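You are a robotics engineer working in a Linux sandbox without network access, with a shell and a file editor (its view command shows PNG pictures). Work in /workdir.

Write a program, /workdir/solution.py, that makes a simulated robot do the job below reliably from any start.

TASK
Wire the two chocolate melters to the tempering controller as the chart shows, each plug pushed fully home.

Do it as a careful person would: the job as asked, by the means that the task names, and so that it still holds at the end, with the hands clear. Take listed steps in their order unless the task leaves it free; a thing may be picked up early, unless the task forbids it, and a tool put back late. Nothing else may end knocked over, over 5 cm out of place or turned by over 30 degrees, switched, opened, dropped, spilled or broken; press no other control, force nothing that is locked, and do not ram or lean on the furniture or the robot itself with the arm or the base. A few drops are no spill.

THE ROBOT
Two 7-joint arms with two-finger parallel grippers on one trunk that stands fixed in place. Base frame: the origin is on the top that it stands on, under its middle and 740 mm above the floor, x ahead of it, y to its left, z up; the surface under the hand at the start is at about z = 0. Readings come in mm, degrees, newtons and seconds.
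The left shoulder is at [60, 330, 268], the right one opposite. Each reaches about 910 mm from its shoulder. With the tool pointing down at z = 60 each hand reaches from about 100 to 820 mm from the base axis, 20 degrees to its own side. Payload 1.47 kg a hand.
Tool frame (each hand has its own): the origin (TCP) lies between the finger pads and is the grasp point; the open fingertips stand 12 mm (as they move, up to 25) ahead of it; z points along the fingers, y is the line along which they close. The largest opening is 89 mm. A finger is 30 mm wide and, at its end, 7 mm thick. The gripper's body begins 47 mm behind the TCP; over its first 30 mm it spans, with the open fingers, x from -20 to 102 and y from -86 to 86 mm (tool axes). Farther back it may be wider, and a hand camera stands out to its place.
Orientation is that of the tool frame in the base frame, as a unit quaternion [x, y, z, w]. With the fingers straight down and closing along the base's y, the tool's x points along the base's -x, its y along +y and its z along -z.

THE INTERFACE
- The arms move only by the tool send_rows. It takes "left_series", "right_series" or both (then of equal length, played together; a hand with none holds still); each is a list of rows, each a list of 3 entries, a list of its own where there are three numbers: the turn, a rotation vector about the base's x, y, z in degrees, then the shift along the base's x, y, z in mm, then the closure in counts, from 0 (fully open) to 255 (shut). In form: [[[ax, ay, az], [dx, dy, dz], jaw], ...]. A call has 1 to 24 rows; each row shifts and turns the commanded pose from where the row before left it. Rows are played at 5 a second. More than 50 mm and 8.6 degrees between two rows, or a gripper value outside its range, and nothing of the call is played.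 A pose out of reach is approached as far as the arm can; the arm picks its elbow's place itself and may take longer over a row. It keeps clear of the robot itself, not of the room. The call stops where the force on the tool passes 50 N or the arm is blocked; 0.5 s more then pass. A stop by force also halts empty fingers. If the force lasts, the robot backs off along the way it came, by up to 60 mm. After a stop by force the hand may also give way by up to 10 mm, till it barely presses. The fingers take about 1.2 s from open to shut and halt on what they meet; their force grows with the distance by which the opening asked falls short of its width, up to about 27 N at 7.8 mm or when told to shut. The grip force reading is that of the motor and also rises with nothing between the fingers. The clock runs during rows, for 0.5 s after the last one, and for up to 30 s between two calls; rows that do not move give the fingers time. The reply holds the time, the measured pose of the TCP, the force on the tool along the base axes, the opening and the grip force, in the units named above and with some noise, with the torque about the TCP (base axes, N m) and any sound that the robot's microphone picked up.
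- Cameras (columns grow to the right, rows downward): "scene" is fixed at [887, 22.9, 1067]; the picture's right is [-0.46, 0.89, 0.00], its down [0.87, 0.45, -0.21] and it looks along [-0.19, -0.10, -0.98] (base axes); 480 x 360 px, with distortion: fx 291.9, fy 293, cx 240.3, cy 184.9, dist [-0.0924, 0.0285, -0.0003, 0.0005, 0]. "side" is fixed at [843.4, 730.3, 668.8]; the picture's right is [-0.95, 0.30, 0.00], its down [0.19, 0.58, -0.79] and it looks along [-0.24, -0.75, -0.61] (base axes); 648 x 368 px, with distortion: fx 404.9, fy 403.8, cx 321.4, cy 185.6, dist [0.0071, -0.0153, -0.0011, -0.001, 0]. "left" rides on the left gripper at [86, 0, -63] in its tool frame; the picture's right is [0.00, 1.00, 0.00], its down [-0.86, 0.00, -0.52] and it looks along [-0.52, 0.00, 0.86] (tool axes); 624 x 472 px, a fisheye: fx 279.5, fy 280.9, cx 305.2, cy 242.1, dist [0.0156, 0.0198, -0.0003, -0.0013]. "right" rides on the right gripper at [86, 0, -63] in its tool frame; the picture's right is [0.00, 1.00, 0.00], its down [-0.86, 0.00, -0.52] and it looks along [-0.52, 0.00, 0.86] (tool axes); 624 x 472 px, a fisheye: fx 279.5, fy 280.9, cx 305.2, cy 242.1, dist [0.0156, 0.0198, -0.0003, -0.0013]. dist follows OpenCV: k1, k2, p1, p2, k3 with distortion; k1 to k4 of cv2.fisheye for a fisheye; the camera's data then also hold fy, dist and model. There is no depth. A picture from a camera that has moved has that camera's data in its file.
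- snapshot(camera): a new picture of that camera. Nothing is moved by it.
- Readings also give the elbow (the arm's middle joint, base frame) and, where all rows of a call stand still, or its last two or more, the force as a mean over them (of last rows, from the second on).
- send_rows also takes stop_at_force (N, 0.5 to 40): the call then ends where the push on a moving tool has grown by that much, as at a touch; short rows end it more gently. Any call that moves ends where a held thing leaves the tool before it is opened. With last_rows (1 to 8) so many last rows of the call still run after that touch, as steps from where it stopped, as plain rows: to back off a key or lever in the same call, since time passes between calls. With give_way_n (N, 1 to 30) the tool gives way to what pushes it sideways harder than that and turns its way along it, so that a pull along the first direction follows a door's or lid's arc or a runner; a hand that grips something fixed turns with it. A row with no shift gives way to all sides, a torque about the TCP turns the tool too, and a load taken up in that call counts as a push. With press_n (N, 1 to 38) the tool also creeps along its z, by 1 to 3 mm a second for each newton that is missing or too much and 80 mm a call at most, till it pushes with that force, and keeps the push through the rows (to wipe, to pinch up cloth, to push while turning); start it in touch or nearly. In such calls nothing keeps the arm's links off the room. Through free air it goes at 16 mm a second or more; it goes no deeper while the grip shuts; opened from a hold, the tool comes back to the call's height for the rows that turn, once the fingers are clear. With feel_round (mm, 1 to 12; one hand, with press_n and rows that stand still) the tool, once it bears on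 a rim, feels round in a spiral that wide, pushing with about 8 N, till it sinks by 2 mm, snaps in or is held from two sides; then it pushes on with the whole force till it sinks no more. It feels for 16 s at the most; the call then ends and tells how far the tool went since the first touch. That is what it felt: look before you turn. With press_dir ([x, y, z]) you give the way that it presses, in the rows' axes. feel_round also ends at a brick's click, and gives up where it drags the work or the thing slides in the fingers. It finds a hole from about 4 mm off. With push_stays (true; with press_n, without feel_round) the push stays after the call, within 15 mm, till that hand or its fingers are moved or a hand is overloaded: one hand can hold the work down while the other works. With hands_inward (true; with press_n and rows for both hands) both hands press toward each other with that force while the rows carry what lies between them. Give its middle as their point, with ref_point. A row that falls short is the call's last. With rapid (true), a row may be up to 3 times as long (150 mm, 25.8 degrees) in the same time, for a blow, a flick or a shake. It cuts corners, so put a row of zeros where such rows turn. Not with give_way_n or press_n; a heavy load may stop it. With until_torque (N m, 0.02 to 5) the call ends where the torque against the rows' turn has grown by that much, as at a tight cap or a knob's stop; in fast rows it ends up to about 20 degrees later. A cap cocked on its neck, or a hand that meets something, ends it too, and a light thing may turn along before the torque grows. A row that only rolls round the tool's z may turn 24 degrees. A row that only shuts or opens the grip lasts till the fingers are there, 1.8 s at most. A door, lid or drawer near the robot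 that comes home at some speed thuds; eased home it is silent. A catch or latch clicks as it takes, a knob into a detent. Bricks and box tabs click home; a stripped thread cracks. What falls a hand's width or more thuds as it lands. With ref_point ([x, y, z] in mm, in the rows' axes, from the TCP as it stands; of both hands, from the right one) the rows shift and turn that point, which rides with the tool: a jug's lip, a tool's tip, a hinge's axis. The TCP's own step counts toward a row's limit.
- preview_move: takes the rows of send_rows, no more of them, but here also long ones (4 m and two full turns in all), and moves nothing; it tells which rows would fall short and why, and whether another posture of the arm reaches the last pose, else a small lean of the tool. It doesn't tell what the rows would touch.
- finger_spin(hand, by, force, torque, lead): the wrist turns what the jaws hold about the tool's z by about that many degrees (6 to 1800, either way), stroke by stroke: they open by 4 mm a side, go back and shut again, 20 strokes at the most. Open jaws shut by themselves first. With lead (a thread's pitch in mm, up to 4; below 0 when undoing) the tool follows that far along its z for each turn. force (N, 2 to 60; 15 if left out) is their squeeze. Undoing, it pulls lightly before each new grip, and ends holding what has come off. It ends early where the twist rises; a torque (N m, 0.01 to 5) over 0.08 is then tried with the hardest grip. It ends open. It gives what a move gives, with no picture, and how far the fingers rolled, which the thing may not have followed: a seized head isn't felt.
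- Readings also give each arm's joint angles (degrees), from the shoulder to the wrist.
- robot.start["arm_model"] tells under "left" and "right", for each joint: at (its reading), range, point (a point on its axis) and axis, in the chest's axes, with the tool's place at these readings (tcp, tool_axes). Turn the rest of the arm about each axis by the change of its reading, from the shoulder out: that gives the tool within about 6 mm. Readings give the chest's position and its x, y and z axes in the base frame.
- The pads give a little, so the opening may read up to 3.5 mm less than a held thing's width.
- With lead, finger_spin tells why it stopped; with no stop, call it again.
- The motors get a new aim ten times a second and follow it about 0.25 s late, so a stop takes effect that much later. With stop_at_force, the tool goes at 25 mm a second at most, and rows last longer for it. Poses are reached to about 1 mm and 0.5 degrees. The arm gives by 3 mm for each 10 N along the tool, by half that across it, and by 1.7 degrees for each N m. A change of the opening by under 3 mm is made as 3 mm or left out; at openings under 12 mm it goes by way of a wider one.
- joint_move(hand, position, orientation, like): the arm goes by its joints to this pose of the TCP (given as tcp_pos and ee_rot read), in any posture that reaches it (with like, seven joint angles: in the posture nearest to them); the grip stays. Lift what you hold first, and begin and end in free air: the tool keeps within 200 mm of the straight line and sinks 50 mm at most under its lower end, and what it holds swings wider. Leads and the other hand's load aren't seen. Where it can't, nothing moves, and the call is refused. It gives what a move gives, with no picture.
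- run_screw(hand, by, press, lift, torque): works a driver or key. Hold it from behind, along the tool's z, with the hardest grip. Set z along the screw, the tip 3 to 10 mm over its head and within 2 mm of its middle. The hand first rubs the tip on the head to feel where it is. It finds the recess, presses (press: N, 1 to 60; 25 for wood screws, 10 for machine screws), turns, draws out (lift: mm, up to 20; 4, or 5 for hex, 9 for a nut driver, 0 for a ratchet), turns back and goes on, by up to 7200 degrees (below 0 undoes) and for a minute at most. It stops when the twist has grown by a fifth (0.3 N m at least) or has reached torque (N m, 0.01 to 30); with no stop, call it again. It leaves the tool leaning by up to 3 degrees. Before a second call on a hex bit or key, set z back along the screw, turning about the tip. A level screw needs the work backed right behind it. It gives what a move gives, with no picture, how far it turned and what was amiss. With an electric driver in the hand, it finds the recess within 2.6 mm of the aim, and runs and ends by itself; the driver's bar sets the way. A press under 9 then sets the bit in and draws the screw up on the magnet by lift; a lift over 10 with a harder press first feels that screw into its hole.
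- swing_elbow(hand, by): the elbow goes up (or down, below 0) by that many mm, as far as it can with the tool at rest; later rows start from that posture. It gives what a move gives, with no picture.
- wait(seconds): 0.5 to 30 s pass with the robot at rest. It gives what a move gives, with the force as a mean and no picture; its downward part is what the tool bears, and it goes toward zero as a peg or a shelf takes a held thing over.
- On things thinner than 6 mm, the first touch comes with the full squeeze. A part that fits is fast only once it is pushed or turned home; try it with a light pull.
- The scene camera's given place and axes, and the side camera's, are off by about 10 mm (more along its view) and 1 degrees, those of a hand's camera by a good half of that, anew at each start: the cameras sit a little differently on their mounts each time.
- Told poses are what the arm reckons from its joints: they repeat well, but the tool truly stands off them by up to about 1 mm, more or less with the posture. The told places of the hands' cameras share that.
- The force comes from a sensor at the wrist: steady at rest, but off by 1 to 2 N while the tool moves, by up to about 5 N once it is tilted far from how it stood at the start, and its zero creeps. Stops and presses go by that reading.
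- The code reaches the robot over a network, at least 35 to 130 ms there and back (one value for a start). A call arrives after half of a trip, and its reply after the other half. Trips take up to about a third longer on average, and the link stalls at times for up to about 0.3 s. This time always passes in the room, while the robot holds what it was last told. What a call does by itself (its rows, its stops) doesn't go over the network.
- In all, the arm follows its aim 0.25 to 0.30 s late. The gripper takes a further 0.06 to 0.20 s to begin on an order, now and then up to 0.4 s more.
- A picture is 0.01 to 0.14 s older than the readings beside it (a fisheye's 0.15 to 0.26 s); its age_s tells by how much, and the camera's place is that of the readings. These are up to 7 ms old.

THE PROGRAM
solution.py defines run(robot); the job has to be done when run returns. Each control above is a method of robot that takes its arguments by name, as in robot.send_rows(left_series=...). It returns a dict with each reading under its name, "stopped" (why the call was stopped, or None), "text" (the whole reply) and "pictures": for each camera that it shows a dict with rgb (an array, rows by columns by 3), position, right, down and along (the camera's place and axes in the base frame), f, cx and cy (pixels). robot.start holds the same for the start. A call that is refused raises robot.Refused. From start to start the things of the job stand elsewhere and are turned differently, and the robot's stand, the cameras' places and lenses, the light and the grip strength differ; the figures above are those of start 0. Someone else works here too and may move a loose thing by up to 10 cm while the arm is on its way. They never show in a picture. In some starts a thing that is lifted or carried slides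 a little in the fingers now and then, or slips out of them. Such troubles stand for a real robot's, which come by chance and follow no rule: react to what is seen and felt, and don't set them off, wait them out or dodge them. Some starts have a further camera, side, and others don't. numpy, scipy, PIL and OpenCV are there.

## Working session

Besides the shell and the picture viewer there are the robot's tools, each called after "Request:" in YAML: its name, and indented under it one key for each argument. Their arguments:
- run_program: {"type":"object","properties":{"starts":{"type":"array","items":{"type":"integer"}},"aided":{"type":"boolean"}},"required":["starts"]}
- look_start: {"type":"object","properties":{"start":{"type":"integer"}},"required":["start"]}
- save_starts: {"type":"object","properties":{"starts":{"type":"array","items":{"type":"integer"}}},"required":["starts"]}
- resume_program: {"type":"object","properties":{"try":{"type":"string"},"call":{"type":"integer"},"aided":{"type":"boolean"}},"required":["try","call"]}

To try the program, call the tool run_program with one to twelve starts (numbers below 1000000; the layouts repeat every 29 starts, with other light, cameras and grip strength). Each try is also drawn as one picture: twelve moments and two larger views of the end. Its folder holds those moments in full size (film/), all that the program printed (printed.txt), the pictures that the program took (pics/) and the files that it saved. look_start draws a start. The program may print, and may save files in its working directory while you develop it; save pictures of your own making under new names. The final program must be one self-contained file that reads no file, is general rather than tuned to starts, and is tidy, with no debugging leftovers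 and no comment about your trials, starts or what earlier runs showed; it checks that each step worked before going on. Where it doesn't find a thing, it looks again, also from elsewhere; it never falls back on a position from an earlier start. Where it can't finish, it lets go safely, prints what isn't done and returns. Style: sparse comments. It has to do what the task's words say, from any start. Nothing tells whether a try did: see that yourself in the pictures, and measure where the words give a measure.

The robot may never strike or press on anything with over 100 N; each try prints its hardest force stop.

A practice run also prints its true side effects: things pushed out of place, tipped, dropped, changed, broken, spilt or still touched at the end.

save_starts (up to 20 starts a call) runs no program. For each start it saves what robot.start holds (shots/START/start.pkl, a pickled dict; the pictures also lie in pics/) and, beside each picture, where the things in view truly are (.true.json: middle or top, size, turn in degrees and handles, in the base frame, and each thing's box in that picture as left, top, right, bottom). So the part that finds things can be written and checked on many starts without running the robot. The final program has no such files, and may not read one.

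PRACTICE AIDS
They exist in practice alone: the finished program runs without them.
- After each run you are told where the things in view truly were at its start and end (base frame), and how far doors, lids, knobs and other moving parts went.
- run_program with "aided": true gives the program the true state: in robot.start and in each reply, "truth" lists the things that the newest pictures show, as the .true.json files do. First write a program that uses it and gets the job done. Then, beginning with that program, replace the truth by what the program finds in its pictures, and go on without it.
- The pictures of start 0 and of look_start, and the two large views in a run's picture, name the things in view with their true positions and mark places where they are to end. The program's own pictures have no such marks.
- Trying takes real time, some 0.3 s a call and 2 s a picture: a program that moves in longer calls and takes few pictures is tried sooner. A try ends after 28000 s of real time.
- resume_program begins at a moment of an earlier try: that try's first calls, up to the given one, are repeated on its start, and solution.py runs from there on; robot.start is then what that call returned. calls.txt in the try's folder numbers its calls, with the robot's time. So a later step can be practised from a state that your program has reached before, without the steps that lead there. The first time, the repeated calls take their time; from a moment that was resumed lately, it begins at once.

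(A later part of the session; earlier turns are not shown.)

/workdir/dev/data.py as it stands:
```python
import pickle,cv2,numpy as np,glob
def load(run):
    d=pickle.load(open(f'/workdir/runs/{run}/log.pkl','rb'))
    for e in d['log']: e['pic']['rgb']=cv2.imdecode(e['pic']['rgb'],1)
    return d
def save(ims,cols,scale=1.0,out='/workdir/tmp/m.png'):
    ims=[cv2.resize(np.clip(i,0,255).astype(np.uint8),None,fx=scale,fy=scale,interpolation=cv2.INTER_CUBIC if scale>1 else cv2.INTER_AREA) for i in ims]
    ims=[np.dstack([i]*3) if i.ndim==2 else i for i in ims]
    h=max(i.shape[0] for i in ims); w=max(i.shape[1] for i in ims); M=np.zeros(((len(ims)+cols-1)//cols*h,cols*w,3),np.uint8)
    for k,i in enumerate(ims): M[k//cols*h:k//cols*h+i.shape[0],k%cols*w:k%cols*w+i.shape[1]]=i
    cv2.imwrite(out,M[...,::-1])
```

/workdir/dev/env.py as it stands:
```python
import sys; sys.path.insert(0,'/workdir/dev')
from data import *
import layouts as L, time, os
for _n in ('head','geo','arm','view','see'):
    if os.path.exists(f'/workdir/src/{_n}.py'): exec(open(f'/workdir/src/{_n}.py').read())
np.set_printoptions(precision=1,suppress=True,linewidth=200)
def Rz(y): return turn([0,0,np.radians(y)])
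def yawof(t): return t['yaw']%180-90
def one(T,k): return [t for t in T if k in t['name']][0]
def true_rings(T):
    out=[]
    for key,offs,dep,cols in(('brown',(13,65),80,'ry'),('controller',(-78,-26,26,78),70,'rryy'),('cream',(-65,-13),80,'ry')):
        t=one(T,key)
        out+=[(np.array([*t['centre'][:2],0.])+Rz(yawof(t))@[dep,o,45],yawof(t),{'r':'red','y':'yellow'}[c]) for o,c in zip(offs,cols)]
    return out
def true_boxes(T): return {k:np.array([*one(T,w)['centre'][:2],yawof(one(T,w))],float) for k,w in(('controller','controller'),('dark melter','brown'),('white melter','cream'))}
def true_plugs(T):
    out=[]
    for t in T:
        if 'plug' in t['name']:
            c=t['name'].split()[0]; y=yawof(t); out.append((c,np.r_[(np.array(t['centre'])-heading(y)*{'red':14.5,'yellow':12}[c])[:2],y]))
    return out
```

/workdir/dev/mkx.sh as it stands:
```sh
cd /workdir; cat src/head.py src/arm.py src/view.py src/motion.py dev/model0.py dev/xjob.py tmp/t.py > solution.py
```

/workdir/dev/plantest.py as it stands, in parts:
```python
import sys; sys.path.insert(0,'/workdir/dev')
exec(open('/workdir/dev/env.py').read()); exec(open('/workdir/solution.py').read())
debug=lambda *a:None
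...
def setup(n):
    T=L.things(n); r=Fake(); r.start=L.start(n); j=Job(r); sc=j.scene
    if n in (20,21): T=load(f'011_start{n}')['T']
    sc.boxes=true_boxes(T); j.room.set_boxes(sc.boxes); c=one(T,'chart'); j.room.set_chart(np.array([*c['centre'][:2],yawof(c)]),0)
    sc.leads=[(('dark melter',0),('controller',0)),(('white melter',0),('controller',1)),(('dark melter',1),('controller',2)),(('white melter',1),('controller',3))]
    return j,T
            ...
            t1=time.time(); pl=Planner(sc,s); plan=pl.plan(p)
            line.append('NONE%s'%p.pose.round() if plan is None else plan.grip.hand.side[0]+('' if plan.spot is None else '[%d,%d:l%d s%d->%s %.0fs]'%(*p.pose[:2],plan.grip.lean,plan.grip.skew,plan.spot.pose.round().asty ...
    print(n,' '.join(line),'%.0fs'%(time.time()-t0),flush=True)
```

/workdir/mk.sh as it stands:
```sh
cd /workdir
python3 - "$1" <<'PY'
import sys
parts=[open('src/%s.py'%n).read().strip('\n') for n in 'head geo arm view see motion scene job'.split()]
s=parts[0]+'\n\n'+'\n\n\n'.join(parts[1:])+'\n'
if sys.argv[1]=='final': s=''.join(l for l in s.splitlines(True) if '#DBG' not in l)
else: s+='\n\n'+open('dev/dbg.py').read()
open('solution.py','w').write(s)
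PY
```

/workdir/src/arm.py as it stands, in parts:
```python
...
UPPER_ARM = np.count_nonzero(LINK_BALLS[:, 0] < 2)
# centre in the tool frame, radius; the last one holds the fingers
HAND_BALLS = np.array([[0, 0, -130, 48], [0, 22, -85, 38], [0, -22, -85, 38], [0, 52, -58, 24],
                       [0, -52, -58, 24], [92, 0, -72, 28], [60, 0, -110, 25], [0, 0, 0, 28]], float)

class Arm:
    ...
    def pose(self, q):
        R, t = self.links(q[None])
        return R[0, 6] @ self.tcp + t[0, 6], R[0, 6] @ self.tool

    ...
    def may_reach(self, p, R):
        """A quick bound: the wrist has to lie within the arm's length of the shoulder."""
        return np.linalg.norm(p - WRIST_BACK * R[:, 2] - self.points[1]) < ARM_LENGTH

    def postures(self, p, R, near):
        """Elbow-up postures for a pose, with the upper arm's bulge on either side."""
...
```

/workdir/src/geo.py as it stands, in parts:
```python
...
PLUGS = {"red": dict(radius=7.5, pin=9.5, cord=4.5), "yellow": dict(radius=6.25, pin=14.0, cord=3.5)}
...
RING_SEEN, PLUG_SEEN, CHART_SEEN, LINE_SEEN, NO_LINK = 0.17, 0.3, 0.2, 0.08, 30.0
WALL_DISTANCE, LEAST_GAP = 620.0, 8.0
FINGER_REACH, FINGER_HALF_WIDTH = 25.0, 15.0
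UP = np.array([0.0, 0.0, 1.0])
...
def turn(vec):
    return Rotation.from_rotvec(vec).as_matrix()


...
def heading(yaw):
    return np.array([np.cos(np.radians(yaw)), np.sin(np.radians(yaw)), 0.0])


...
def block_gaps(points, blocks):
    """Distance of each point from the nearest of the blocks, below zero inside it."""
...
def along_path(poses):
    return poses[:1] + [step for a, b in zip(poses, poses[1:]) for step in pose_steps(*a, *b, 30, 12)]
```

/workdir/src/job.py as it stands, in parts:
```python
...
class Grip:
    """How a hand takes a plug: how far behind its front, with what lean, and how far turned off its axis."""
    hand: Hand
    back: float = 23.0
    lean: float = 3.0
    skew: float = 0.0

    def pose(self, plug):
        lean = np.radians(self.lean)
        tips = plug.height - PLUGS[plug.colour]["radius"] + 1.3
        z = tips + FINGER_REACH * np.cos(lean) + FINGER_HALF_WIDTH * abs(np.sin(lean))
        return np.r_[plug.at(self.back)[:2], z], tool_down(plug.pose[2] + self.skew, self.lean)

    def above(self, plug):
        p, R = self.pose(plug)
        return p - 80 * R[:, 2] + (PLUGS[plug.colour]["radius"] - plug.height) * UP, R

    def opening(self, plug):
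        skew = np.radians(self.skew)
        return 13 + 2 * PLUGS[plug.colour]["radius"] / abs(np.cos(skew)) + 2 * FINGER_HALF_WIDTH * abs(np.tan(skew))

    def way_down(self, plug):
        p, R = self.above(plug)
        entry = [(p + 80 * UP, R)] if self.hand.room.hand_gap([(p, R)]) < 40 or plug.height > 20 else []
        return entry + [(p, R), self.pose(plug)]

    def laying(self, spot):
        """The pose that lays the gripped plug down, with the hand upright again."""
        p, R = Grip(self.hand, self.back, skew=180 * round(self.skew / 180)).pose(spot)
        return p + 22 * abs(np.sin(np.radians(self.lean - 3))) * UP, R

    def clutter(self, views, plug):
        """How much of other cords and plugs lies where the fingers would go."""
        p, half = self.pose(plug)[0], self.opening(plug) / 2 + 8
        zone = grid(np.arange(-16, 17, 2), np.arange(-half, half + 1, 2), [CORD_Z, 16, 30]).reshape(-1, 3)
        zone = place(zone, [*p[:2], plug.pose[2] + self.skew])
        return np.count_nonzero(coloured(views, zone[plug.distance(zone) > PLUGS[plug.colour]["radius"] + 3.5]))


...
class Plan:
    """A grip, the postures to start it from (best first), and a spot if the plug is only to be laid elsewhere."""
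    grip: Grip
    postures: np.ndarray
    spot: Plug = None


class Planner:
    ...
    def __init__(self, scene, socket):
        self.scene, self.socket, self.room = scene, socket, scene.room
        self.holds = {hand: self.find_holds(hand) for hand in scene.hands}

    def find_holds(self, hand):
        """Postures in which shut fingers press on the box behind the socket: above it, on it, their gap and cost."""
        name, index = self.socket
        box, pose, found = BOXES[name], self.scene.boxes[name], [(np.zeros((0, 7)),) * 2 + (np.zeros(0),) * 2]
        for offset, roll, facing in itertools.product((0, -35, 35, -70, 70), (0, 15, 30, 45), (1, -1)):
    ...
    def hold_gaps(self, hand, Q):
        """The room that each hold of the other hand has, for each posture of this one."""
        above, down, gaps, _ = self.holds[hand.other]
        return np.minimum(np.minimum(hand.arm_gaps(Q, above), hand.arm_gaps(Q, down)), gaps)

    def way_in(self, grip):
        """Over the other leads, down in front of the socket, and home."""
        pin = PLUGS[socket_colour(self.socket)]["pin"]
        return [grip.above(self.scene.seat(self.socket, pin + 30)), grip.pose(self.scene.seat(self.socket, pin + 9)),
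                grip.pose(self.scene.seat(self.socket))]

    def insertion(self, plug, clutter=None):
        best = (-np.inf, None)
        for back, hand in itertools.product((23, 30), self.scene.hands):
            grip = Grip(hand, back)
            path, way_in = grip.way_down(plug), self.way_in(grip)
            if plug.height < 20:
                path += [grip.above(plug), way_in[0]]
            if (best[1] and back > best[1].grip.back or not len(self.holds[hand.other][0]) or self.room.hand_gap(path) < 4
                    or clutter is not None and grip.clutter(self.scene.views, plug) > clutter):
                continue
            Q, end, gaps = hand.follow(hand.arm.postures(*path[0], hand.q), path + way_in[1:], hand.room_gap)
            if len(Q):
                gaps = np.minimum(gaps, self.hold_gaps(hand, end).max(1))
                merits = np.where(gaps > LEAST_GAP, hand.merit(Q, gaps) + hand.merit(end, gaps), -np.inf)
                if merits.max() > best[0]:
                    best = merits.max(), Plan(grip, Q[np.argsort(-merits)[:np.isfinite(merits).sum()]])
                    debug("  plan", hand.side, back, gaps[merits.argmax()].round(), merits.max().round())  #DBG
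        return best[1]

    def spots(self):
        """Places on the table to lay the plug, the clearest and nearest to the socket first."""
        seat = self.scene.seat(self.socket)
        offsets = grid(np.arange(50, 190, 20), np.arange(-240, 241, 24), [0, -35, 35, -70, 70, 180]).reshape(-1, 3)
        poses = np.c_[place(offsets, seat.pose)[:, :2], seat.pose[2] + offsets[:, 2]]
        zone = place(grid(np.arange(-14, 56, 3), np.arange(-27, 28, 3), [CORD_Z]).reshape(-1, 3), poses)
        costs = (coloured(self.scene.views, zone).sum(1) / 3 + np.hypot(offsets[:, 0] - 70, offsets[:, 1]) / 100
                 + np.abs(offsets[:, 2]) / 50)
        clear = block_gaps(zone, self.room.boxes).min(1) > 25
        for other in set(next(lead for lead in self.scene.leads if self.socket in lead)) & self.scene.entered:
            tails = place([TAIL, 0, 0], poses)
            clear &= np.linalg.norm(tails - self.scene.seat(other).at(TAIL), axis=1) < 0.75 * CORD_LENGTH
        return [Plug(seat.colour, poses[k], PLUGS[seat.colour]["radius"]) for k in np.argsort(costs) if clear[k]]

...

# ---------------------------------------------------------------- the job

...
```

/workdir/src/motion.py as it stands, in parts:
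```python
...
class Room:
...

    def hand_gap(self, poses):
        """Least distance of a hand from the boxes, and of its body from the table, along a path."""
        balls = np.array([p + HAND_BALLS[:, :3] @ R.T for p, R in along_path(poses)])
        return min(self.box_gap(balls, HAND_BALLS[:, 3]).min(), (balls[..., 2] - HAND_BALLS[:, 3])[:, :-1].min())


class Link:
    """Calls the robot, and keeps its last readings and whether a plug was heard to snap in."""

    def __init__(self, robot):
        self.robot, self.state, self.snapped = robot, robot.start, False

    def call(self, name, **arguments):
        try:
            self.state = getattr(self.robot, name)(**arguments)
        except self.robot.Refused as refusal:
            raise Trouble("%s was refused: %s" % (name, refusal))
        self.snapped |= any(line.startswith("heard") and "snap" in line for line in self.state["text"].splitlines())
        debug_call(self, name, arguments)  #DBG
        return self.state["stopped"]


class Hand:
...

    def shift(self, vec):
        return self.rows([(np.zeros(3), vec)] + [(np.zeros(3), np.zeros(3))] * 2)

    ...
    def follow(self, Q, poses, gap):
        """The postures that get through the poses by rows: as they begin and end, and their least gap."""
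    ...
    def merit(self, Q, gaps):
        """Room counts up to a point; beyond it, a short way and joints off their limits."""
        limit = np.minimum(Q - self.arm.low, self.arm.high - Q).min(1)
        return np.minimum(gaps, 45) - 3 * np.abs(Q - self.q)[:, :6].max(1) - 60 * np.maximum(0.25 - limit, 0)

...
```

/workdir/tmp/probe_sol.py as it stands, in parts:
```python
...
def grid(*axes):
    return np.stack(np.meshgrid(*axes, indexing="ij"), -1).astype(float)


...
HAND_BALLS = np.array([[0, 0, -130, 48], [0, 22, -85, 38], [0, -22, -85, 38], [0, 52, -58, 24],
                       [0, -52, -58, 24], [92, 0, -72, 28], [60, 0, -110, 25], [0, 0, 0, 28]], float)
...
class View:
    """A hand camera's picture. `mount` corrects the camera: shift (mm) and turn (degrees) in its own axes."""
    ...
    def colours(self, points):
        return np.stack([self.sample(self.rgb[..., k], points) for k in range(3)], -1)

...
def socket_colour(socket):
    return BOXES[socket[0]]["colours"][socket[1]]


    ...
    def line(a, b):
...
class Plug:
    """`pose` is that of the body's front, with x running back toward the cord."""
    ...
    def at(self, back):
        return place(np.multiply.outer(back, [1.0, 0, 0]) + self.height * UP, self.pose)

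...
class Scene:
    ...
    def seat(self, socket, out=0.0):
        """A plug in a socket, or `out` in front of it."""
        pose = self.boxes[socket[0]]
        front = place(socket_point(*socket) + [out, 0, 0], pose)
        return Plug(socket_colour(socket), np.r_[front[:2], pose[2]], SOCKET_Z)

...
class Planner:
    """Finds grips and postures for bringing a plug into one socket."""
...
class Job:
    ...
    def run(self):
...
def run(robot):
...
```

```bash
cd /workdir && cat > tmp/c2.py <<'EOF'
exec(open('/workdir/dev/env.py').read())
ims=[]
for (pic,p,R),ax in zip(pickle.load(open('/workdir/runs/013_start0/hand.pkl','rb')),(0,1)):
    v=View(pic,np.zeros(6)); s=2.5
    a=np.arange(-130,130,1/s); z=np.arange(-230,50,1/s)
    g=grid(z,a); P=p+g[...,0:1]*R[:,2]+g[...,1:2]*R[:,ax]
    im=v.colours(P).copy()
    for k in range(-120,130,20): cv2.line(im,(int((k+130)*s),0),(int((k+130)*s),6 if k else 700),(255,0,0),1); cv2.putText(im,str(k),(int((k+130)*s)-10,18),0,.35,(255,0,0))
    for k in range(-220,50,20): cv2.putText(im,str(k),(0,int((k+230)*s)+3),0,.35,(255,0,0))
    for b in HAND_BALLS: cv2.circle(im,(int((b[ax]+130)*s),int((b[2]+230)*s)),int(b[3]*s),(0,200,0),1)
    ims.append(im); print((v.pos-p)@R)
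save(ims,2)
EOF
rm -f tmp/m.png; python3 tmp/c2.py
```

```text
[  1.9 356.8 -53. ]
[-356.5    1.   -52.5]
```

View /workdir/tmp/m.png

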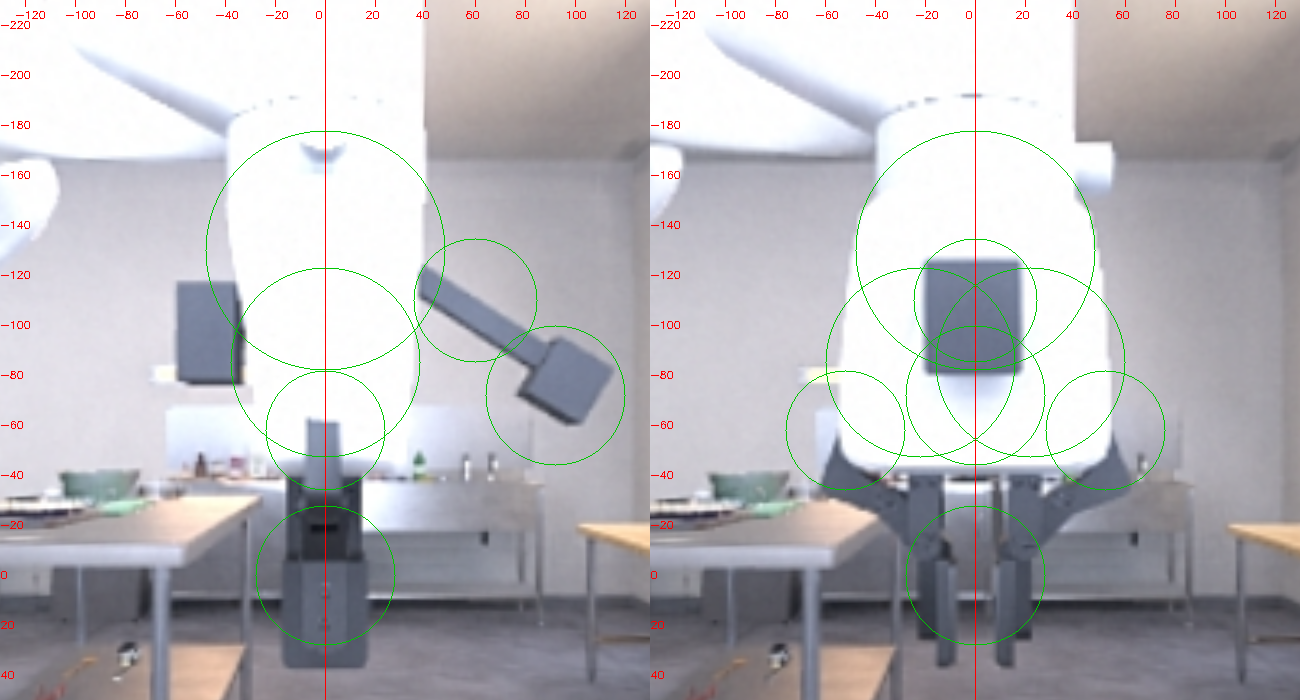

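```bash
cd /workdir && python3 - <<'EOF'
a=open('src/arm.py').read()
a=a.replace('''HAND_BALLS = np.array([[0, 0, -130, 48], [0, 22, -85, 38], [0, -22, -85, 38], [0, 52, -58, 24],
                       [0, -52, -58, 24], [92, 0, -72, 28], [60, 0, -110, 25], [0, 0, 0, 28]], float)''',
'''HAND_BALLS = np.array([[0, 0, -140, 48], [0, 22, -90, 38], [0, -22, -90, 38], [0, 52, -60, 24], [0, -52, -60, 24],
                       [95, 0, -85, 26], [60, 0, -115, 22], [-42, 0, -108, 28], [0, 0, 0, 28]], float)
# the hand more closely, as points on its outline; each part is given by x from, x to, half of y, z from, z to
HAND_PARTS = [(-15, 15, 22, -10, 25), (-15, 15, 40, -35, -10), (-20, 20, 66, -77, -47), (-34, 34, 56, -120, -80),
              (-42, 42, 54, -190, -120), (-60, -35, 20, -130, -86), (78, 116, 20, -105, -68)]
HAND_POINTS = np.vstack([grid([x0, x1], np.linspace(-y, y, 5), np.linspace(z0, z1, 5)).reshape(-1, 3)
                         for x0, x1, y, z0, z1 in HAND_PARTS])''').replace('# centre in the tool frame, radius; the last one holds the fingers','# centre in the tool frame, radius')
open('src/arm.py','w').write(a)
m=open('src/motion.py').read()
i=m.index('    def hand_gap'); j=m.index('class Link')
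m=m[:i]+'''    def hand_gap(self, poses):
        """Least distance of a hand from the boxes, and of its body from the table's leads, along a path."""
        points = np.array([p + HAND_POINTS @ R.T for p, R in along_path(poses)])
        return min(block_gaps(points, self.boxes).min(), 4 * (points[:, HAND_POINTS[:, 2] < -45, 2].min() - 25))


'''+m[j:]
open('src/motion.py','w').write(m)
g=open('src/geo.py').read().replace('WALL_DISTANCE, LEAST_GAP = 620.0, 8.0','WALL_DISTANCE, LEAST_GAP, GOOD_GAP = 620.0, 7.0, 15.0')
open('src/geo.py','w').write(g)

s=open('src/job.py').read()
s=s.replace('''    """How a hand takes a plug: how far behind its front, with what lean, and how far turned off its axis."""''','''    """How a hand takes a plug: how far behind its front, with what lean, how far turned off its axis,
    and how far it then rolls about that axis toward its own shoulder."""''')
s=s.replace('''    skew: float = 0.0

''','''    skew: float = 0.0
    roll: float = 0.0

''')
s=s.replace('''    def opening(self''','''    def rolled(self, plug, rise=0.0):
        p, R = self.pose(plug)
        spin = turn(-heading(plug.pose[2]) * np.radians(self.roll) * self.hand.outward)
        return plug.at(0) + spin @ (p - plug.at(0)) + rise * UP, spin @ R

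    def opening(self''')
s=s.replace('''    postures: np.ndarray
    spot''','''    postures: np.ndarray
    gap: float
    spot''')
i=s.index('    def way_in('); j=s.index('    def spots(')
s=s[:i]+'''    def way_in(self, grip):
        """Over the other leads, down in front of the socket, and home."""
        pin = PLUGS[socket_colour(self.socket)]["pin"]
        return [grip.rolled(self.scene.seat(self.socket, out), rise) for out, rise in ((pin + 30, 45), (pin + 9, 0), (0, 0))]

    def can_insert(self, grip):
        way = self.way_in(grip)
        if not len(self.holds[grip.hand.other][0]) or self.room.hand_gap(way) < 2:
            return False
        _, end, gaps = grip.hand.follow(grip.hand.arm.postures(*way[1], grip.hand.q), way[1:], grip.hand.room_gap)
        return len(end) and self.hold_gaps(grip.hand, end).max() > LEAST_GAP

    def insertion(self, plug, clutter=None):
        """The best way to bring the plug straight into the socket; the plain grip wins if it has room."""
        best = (-np.inf, None)
        for cost, grip in self.grips:
            if best[0] > 80 - cost:
                break
            hand, path, way_in = grip.hand, grip.way_down(plug), self.way_in(grip)
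            if plug.height < 20:
                path += [grip.above(plug), way_in[0]]
            if (not hand.arm.may_reach(*path[0]) or self.room.hand_gap(path) < (2 if plug.height > 20 else 5)
                    or clutter is not None and grip.clutter(self.scene.views, plug) > clutter):
                continue
            Q, end, gaps = hand.follow(hand.arm.postures(*path[0], hand.q), path + way_in[1:], hand.room_gap)
            if len(Q):
                gaps = np.minimum(gaps, self.hold_gaps(hand, end).max(1))
                merits = hand.merit(Q, gaps) + hand.merit(end, gaps) - cost
                order = [k for k in np.argsort(-merits) if gaps[k] > LEAST_GAP]
                if order and merits[order[0]] > best[0]:
                    best = merits[order[0]], Plan(grip, Q[order], gaps[order[0]])
        return best[1]

'''+s[j:]
s=s.replace('''for hand in scene.hands}

''','''for hand in scene.hands}
        grips = [(2 * (back - 23) + abs(lean - 3) + roll / 2, Grip(hand, back, lean, 0, roll)) for hand, back, lean, roll
                 in itertools.product(scene.hands, (23, 29), (3, 10, -8), (0, 18, 30))]
        self.grips = sorted((entry for entry in grips if self.can_insert(entry[1])), key=lambda entry: entry[0])

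''')
i=s.index('    def shift(self'); j=s.index('# ---------------------------------------------------------------- the job')
s=s[:i]+'''    def shift(self, plug, least, clutter=None):
        """A way to lay an awkward plug where it can be taken for the socket."""
        spots, usable = self.spots()[:150], {}
        ways = itertools.product((3, -8, 18, -18, -30, -45), (0, -20, 20, -40, 40), (0, 180), (14, 26, 4))
        for lean, skew, flip, back in sorted(ways, key=lambda w: abs(w[0]) + abs(w[1]) + w[2] / 4 + abs(w[3] - 14)):
            for hand in sorted(self.scene.hands, key=lambda hand: -hand.outward * plug.pose[1]):
                grip = Grip(hand, back, lean, skew + flip)
                path = grip.way_down(plug) + [grip.above(plug)]
                if (not hand.arm.may_reach(*path[0]) or self.room.hand_gap(path) < 5
                        or clutter is not None and grip.clutter(self.scene.views, plug) > clutter):
                    continue
                Q, _, gaps = hand.follow(hand.arm.postures(*path[0], hand.q), path, hand.room_gap)
                Q = Q[gaps > least]
                for spot in spots if len(Q) else []:
                    p, R = grip.laying(spot)
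                    way = [path[-1], (p + 70 * UP, R), (p, R)]
                    if usable.get(spot, True) and hand.arm.may_reach(*way[1]) and self.room.hand_gap(way) > 10:
                        starts, _, gaps = hand.follow(Q, path + way[1:], hand.room_gap)
                        if (gaps > least).any():
                            if spot not in usable:
                                onward = self.insertion(spot)
                                usable[spot] = bool(onward and onward.gap > least + 3)
                            if usable[spot]:
                                return Plan(grip, starts[np.argsort(-hand.merit(starts, gaps))], gaps.max(), spot)
        return None

    def plan(self, plug, clutter=None):
        direct = self.insertion(plug, clutter)
        if plug.height > 20 or direct and direct.gap > GOOD_GAP:
            return direct
        return self.shift(plug, GOOD_GAP, clutter) or direct or self.shift(plug, LEAST_GAP, clutter)


'''+s[j:]
open('src/job.py','w').write(s)
p=open('dev/plantest.py').read()
p=p.replace("""plan.grip.hand.side[0]+(''""","""plan.grip.hand.side[0]+'%d'%plan.gap+(('' if (plan.grip.back,plan.grip.lean,plan.grip.roll)==(23,3,0) else '(b%d l%d r%d)'%(plan.grip.back,plan.grip.lean,plan.grip.roll))""")
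open('dev/plantest.py','w').write(p)
EOF
bash mk.sh dev; (timeout 560 python3 dev/plantest.py 0 2 4 16 8 6 10 12 26 > tmp/p0.txt 2>&1 &) ; timeout 560 python3 dev/plantest.py 24 3 5 13 15 17 21 27 > tmp/p1.txt 2>&1; while pgrep -f plantest >/dev/null; do sleep 2; done; sort -n tmp/p0.txt tmp/p1.txt
```

```text
0 r46(b23 l10 r0) r60(b23 l10 r0) r27(b23 l-8 r0) l62[610,81:l-8 s0->[570 146   0] 2s] r16(b23 l10 r0) l70(b23 l3 r18) l60 l38 28s
2 r21 NONE[ 720. -179.   31.] l32[623,-150:l-18 s-20->[620 -51   0] 5s] l15 l48(b29 l10 r30) l48 l54 l31 65s
3 r25 NONE[ 599. -401.   15.] l15[628,-177:l-18 s-20->[594 -92   5] 9s] l29 NONE[646. -61.  -5.] l48 NONE[644. 133.  35.] l38 99s
4 r43(b23 l10 r18) r48 r40 r30(b23 l3 r18) r52[633,117:l-8 s0->[573 -95   6] 3s] l15[542,198:l-18 s220->[630 125   0] 6s] l15[592,262:l3 s-40->[570 297   0] 5s] l24 28s
5 r25(b29 l3 r0) r57 r66(b23 l3 r18) r16(b23 l3 r30) r23[595,-16:l-8 s0->[ 569 -193    9] 2s] l64(b23 l3 r18) l61 l59 31s
6 r45 r68[560,-302:l18 s0->[556 -25   0] 14s] r56(b23 l3 r18) l16[635,-54:l-8 s0->[574 135  -7] 2s] r17 l37 l40 l44(b23 l10 r18) 42s
8 r31(b23 l10 r0) r57(b23 l10 r0) r57 l24[687,-7:l-8 s0->[639  84  -3] 4s] r28[713,-102:l-8 s0->[ 628 -226    5] 2s] l30(b23 l3 r18) l24[639,198:l3 s0->[620 -21   0] 4s] l41 30s
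10 r41(b23 l10 r18) r48(b23 l3 r18) r41(b23 l3 r18) r19(b23 l10 r30) r17[652,74:l-8 s0->[ 573 -143    1] 2s] l70(b23 l3 r18) l57 l53(b23 l10 r18) 30s
12 r44(b23 l10 r18) r32(b29 l10 r0) r35(b23 l3 r18) l33(b23 l10 r18) l40(b23 l3 r30) l44(b23 l-8 r0) l38[633,152:l3 s0->[555 -64   3] 7s] l34 24s
13 r50(b23 l10 r18) r57 r53[651,-114:l-8 s0->[579 -86   0] 8s] l17 l15[661,-13:l3 s0->[573 -99   3] 2s] l43(b23 l-8 r0) l42(b23 l-8 r0) l52 30s
15 r42 r40 r32(b23 l3 r18) r18[599,38:l3 s0->[581 121  -2] 2s] r29(b23 l10 r18) l44 l59 l54(b23 l10 r18) 31s
16 r26 l21[600,-171:l-8 s-40->[ 570 -103    0] 17s] l45(b23 l3 r18) l44(b23 l10 r18) l48(b23 l3 r30) l47 l45 l40(b23 l10 r0) 38s
17 r44(b23 l10 r18) r48 r51(b23 l3 r18) l63[623,-10:l-18 s220->[711 221  -9] 12s] r17[645,51:l-18 s20->[ 623 -129    4] 5s] l15[740,150:l-30 s-20->[602  18   4] 8s] l8[630,200:l-8 s20->[602  22   4] 55s] l49(b23 l10 r18) 94s
21 r46 r15[745,-289:l3 s0->[606 -41  -5] 14s] r40(b23 l3 r18) r25(b29 l10 r30) r22[693,-38:l-8 s0->[ 661 -245   -1] 2s] l52(b23 l3 r30) l58(b23 l3 r18) l42 43s
24 r28(b23 l10 r18) NONE[ 567. -255.   -9.] l23[606,-212:l-18 s-20->[586 -65  -5] 4s] l74[632,-64:l-8 s0->[573 131  -9] 2s] l46(b23 l3 r18) l45 l46 l36(b23 l10 r0) 58s
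26 r34(b23 l10 r0) r17(b23 l-8 r18) r24(b23 l3 r18) l17 NONE[612. -23.   3.] l57 l63 l46(b23 l10 r18) 32s
```

```bash
cd /workdir && cat > tmp/c2.py <<'EOF'
exec(open('/workdir/dev/plantest.py').read().split("if __name__")[0])
coloured=lambda views,p:np.zeros(p.shape[:-1],bool)
def diag(n,k):
    global LEAST_GAP
    j,T=setup(n); sc=j.scene; items=[]
    for col in PLUGS:
        P=sorted([Plug(c,q,PLUGS[c]['radius']) for c,q in true_plugs(T) if c==col],key=lambda p:p.pose[1])
        S=[s for l in sc.leads if socket_colour(l[0])==col for s in sorted(l,key=lambda s:sc.seat(s).pose[1])]
        items+=list(zip(P,S))
    LEAST_GAP=7
    p,s=items[k]; pl=Planner(sc,s); print('==',n,p.pose,s,sc.seat(s).pose,'chart',one(T,'chart')['centre'])
    print(' grips',[(g.hand.side[0],g.back,g.lean,g.roll) for c,g in pl.grips]); print(' holds',[(len(pl.holds[h][0]),pl.holds[h][2].max(initial=0).round()) for h in j.hands])
    LEAST_GAP=-30; res=[]
    for lean,skew,flip,back in itertools.product((3, -8, 18, -18, -30, -45), (0, -20, 20, -40, 40), (0, 180), (14, 4)):
        for h in j.hands:
            g=Grip(h,back,lean,skew+flip); path=g.way_down(p)
            if not h.arm.may_reach(*path[0]): continue
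            hg=j.room.hand_gap(path)
            if hg<0: continue
            gaps=h.follow(h.arm.postures(*path[0],h.q),path,h.room_gap)[2]
            if len(gaps): res.append((round(gaps.max()),h.side[0],lean,skew+flip,back,round(hg)))
    for side in 'lr': print('  ',sorted([r for r in res if r[1]==side])[::-1][:7])
for a in ((2,1),(3,1),(3,4),(3,6),(24,1),(26,4)): diag(*a)
EOF
python3 tmp/c2.py
```

```text
== 2 [ 719.6 -179.5   31. ] ('controller', 0) [ 550. -103.    0.] chart [274.0, -125.0, 190.0]
 grips [('l', 23, 3, 0), ('r', 23, 3, 0), ('l', 23, 10, 0), ('l', 23, 3, 18), ('l', 29, 3, 0), ('r', 29, 3, 0), ('l', 23, 10, 18), ('l', 29, 3, 18), ('l', 23, 10, 30), ('l', 29, 10, 18), ('l', 29, 10, 30), ('r', 29, 10, 30)]
 holds [(444, np.float64(88.0)), (398, np.float64(73.0))]
   []
   [(36, 'r', -30, 40, 4, 69), (32, 'r', -30, 40, 14, 78), (22, 'r', 18, 140, 4, 17), (22, 'r', -30, 20, 4, 51), (20, 'r', -30, 20, 14, 59), (18, 'r', -18, 40, 4, 85), (17, 'r', 18, 140, 14, 26)]
== 3 [ 599.  -400.8   15. ] ('controller', 0) [ 552.5 -195.6    5. ] chart [279.0, -163.0, 190.0]
 grips [('r', 23, 3, 0), ('r', 23, 10, 0), ('l', 23, 3, 18), ('r', 23, -8, 0), ('r', 29, 3, 0), ('l', 23, 10, 18), ('r', 29, 10, 0), ('l', 29, 3, 18), ('l', 23, 10, 30), ('r', 29, -8, 0), ('l', 29, 10, 30)]
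 holds [(279, np.float64(84.0)), (367, np.float64(72.0))]
   []
   [(39, 'r', -18, 140, 14, 1), (33, 'r', 3, 20, 14, 3), (27, 'r', 3, 0, 14, 3), (22, 'r', 3, -40, 14, 3), (21, 'r', 3, -20, 14, 6), (18, 'r', -18, 160, 14, 1), (7, 'r', 18, -40, 4, 17)]
== 3 [646. -61.  -5.] ('dark melter', 1) [ 559.3 -298.2   -5. ] chart [279.0, -163.0, 190.0]
 grips [('r', 23, 3, 0), ('r', 29, 3, 0), ('r', 23, 10, 18), ('r', 23, 10, 30), ('r', 29, 10, 18), ('r', 29, 10, 30)]
 holds [(193, np.float64(72.0)), (345, np.float64(79.0))]
   [(92, 'l', 3, 220, 14, 5), (89, 'l', -8, 0, 14, 45), (87, 'l', -8, -20, 14, 47), (86, 'l', -8, 20, 14, 45), (86, 'l', -8, -40, 14, 47), (83, 'l', -8, 20, 4, 35), (83, 'l', -8, 0, 4, 35)]
   [(10, 'r', -30, 20, 14, 5), (9, 'r', -18, 20, 4, 20), (8, 'r', -18, 0, 4, 20), (8, 'r', -30, 40, 4, 2), (8, 'r', -30, 0, 14, 5), (7, 'r', -18, 40, 4, 23), (7, 'r', -30, -20, 4, 2)]
== 3 [644.2 133.1  35. ] ('controller', 3) [538.9 -40.2   5. ] chart [279.0, -163.0, 190.0]
 grips [('r', 23, 3, 18), ('r', 23, 3, 30), ('r', 29, 3, 18), ('r', 29, 3, 30)]
 holds [(292, np.float64(77.0)), (392, np.float64(65.0))]
   [(125, 'l', 18, -20, 14, 71), (125, 'l', -18, 160, 14, 14), (119, 'l', -30, 200, 14, 54), (118, 'l', 18, 0, 14, 64), (118, 'l', 18, -20, 4, 63), (118, 'l', -18, 180, 14, 21), (118, 'l', -18, 160, 4, 6)]
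   []
== 24 [ 566.7 -254.7   -9. ] ('controller', 0) [ 511.9 -110.8   -5. ] chart [235.0, -125.0, 190.0]
 grips [('l', 23, 10, 0), ('l', 23, 3, 18), ('l', 29, 3, 0), ('l', 23, 10, 18), ('l', 29, 10, 0), ('l', 29, 3, 18), ('l', 23, 10, 30), ('l', 29, 10, 18), ('l', 29, 10, 30), ('r', 29, 10, 30)]
 holds [(434, np.float64(92.0)), (392, np.float64(59.0))]
   []
   [(45, 'r', -18, 140, 4, 1), (44, 'r', -18, 140, 14, 1), (40, 'r', -30, 140, 14, 23), (40, 'r', -30, 140, 4, 19), (38, 'r', -18, 160, 4, 1), (36, 'r', -18, 160, 14, 1), (33, 'r', -45, 140, 4, 29)]
== 26 [612.  -22.6   3. ] ('dark melter', 1) [ 497.9 -248.6    1. ] chart [227.0, -92.0, 190.0]
 grips [('r', 23, 3, 0), ('r', 23, 10, 0), ('r', 29, 3, 0), ('r', 23, 10, 18), ('r', 29, 10, 0), ('r', 23, 10, 30), ('r', 29, 10, 18), ('r', 29, 10, 30)]
 holds [(115, np.float64(62.0)), (300, np.float64(72.0))]
   [(86, 'l', -8, 220, 4, 10), (85, 'l', -18, 220, 4, 32), (81, 'l', -8, 220, 14, 17), (79, 'l', -18, 220, 14, 38), (77, 'l', 3, 220, 14, 4), (77, 'l', -8, 200, 4, 9), (72, 'l', -8, 200, 14, 9)]
   [(1, 'r', -8, 140, 4, 9), (-3, 'r', -8, 140, 14, 14), (-3, 'r', -18, 140, 4, 31), (-5, 'r', 3, 140, 14, 0), (-6, 'r', -8, 160, 4, 9), (-12, 'r', -18, 0, 4, 9), (-15, 'r', -18, 20, 4, 9)]
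```

```bash
cd /workdir && cat > tmp/c2.py <<'EOF'
exec(open('/workdir/dev/plantest.py').read().split("if __name__")[0])
import cProfile,pstats,scipy; print(scipy.__version__,np.__version__)
j,T=setup(0)
cProfile.run("Planner(j.scene,('controller',1))",'/tmp/prof'); pstats.Stats('/tmp/prof').sort_stats('cumtime').print_stats(16)
EOF
python3 tmp/c2.py | cut -c1-150
```

```text
1.16.1 2.3.5
Tue Dec 29 10:14:31 2026    /tmp/prof

         1004028 function calls (1001115 primitive calls) in 3.721 seconds

   Ordered by: cumulative time
   List reduced from 149 to 16 due to restriction <16>

   ncalls  tottime  percall  cumtime  percall filename:lineno(function)
        1    0.000    0.000    3.721    3.721 {built-in method builtins.exec}
        1    0.000    0.000    3.721    3.721 <string>:1(<module>)
        1    0.000    0.000    3.721    3.721 <string>:1034(__init__)
9686/6773    0.005    0.000    2.676    0.000 {built-in method builtins.sorted}
       18    0.000    0.000    2.672    0.148 <string>:1039(<genexpr>)
       36    0.001    0.000    2.672    0.074 <string>:1065(can_insert)
       17    0.011    0.001    2.284    0.134 <string>:1055(hold_gaps)
       34    1.045    0.031    2.273    0.067 <string>:677(arm_gaps)
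      319    0.162    0.001    1.225    0.004 <string>:167(solve)
        2    0.002    0.001    1.049    0.524 <string>:1041(find_holds)
       87    0.003    0.000    0.872    0.010 <string>:187(postures)
       34    0.639    0.019    0.639    0.019 {built-in method scipy.spatial._distance_pybind.cdist_euclidean}
    25402    0.608    0.000    0.608    0.000 {method 'reduce' of 'numpy.ufunc' objects}
      570    0.001    0.000    0.519    0.001 {method 'min' of 'numpy.ndarray' objects}
```

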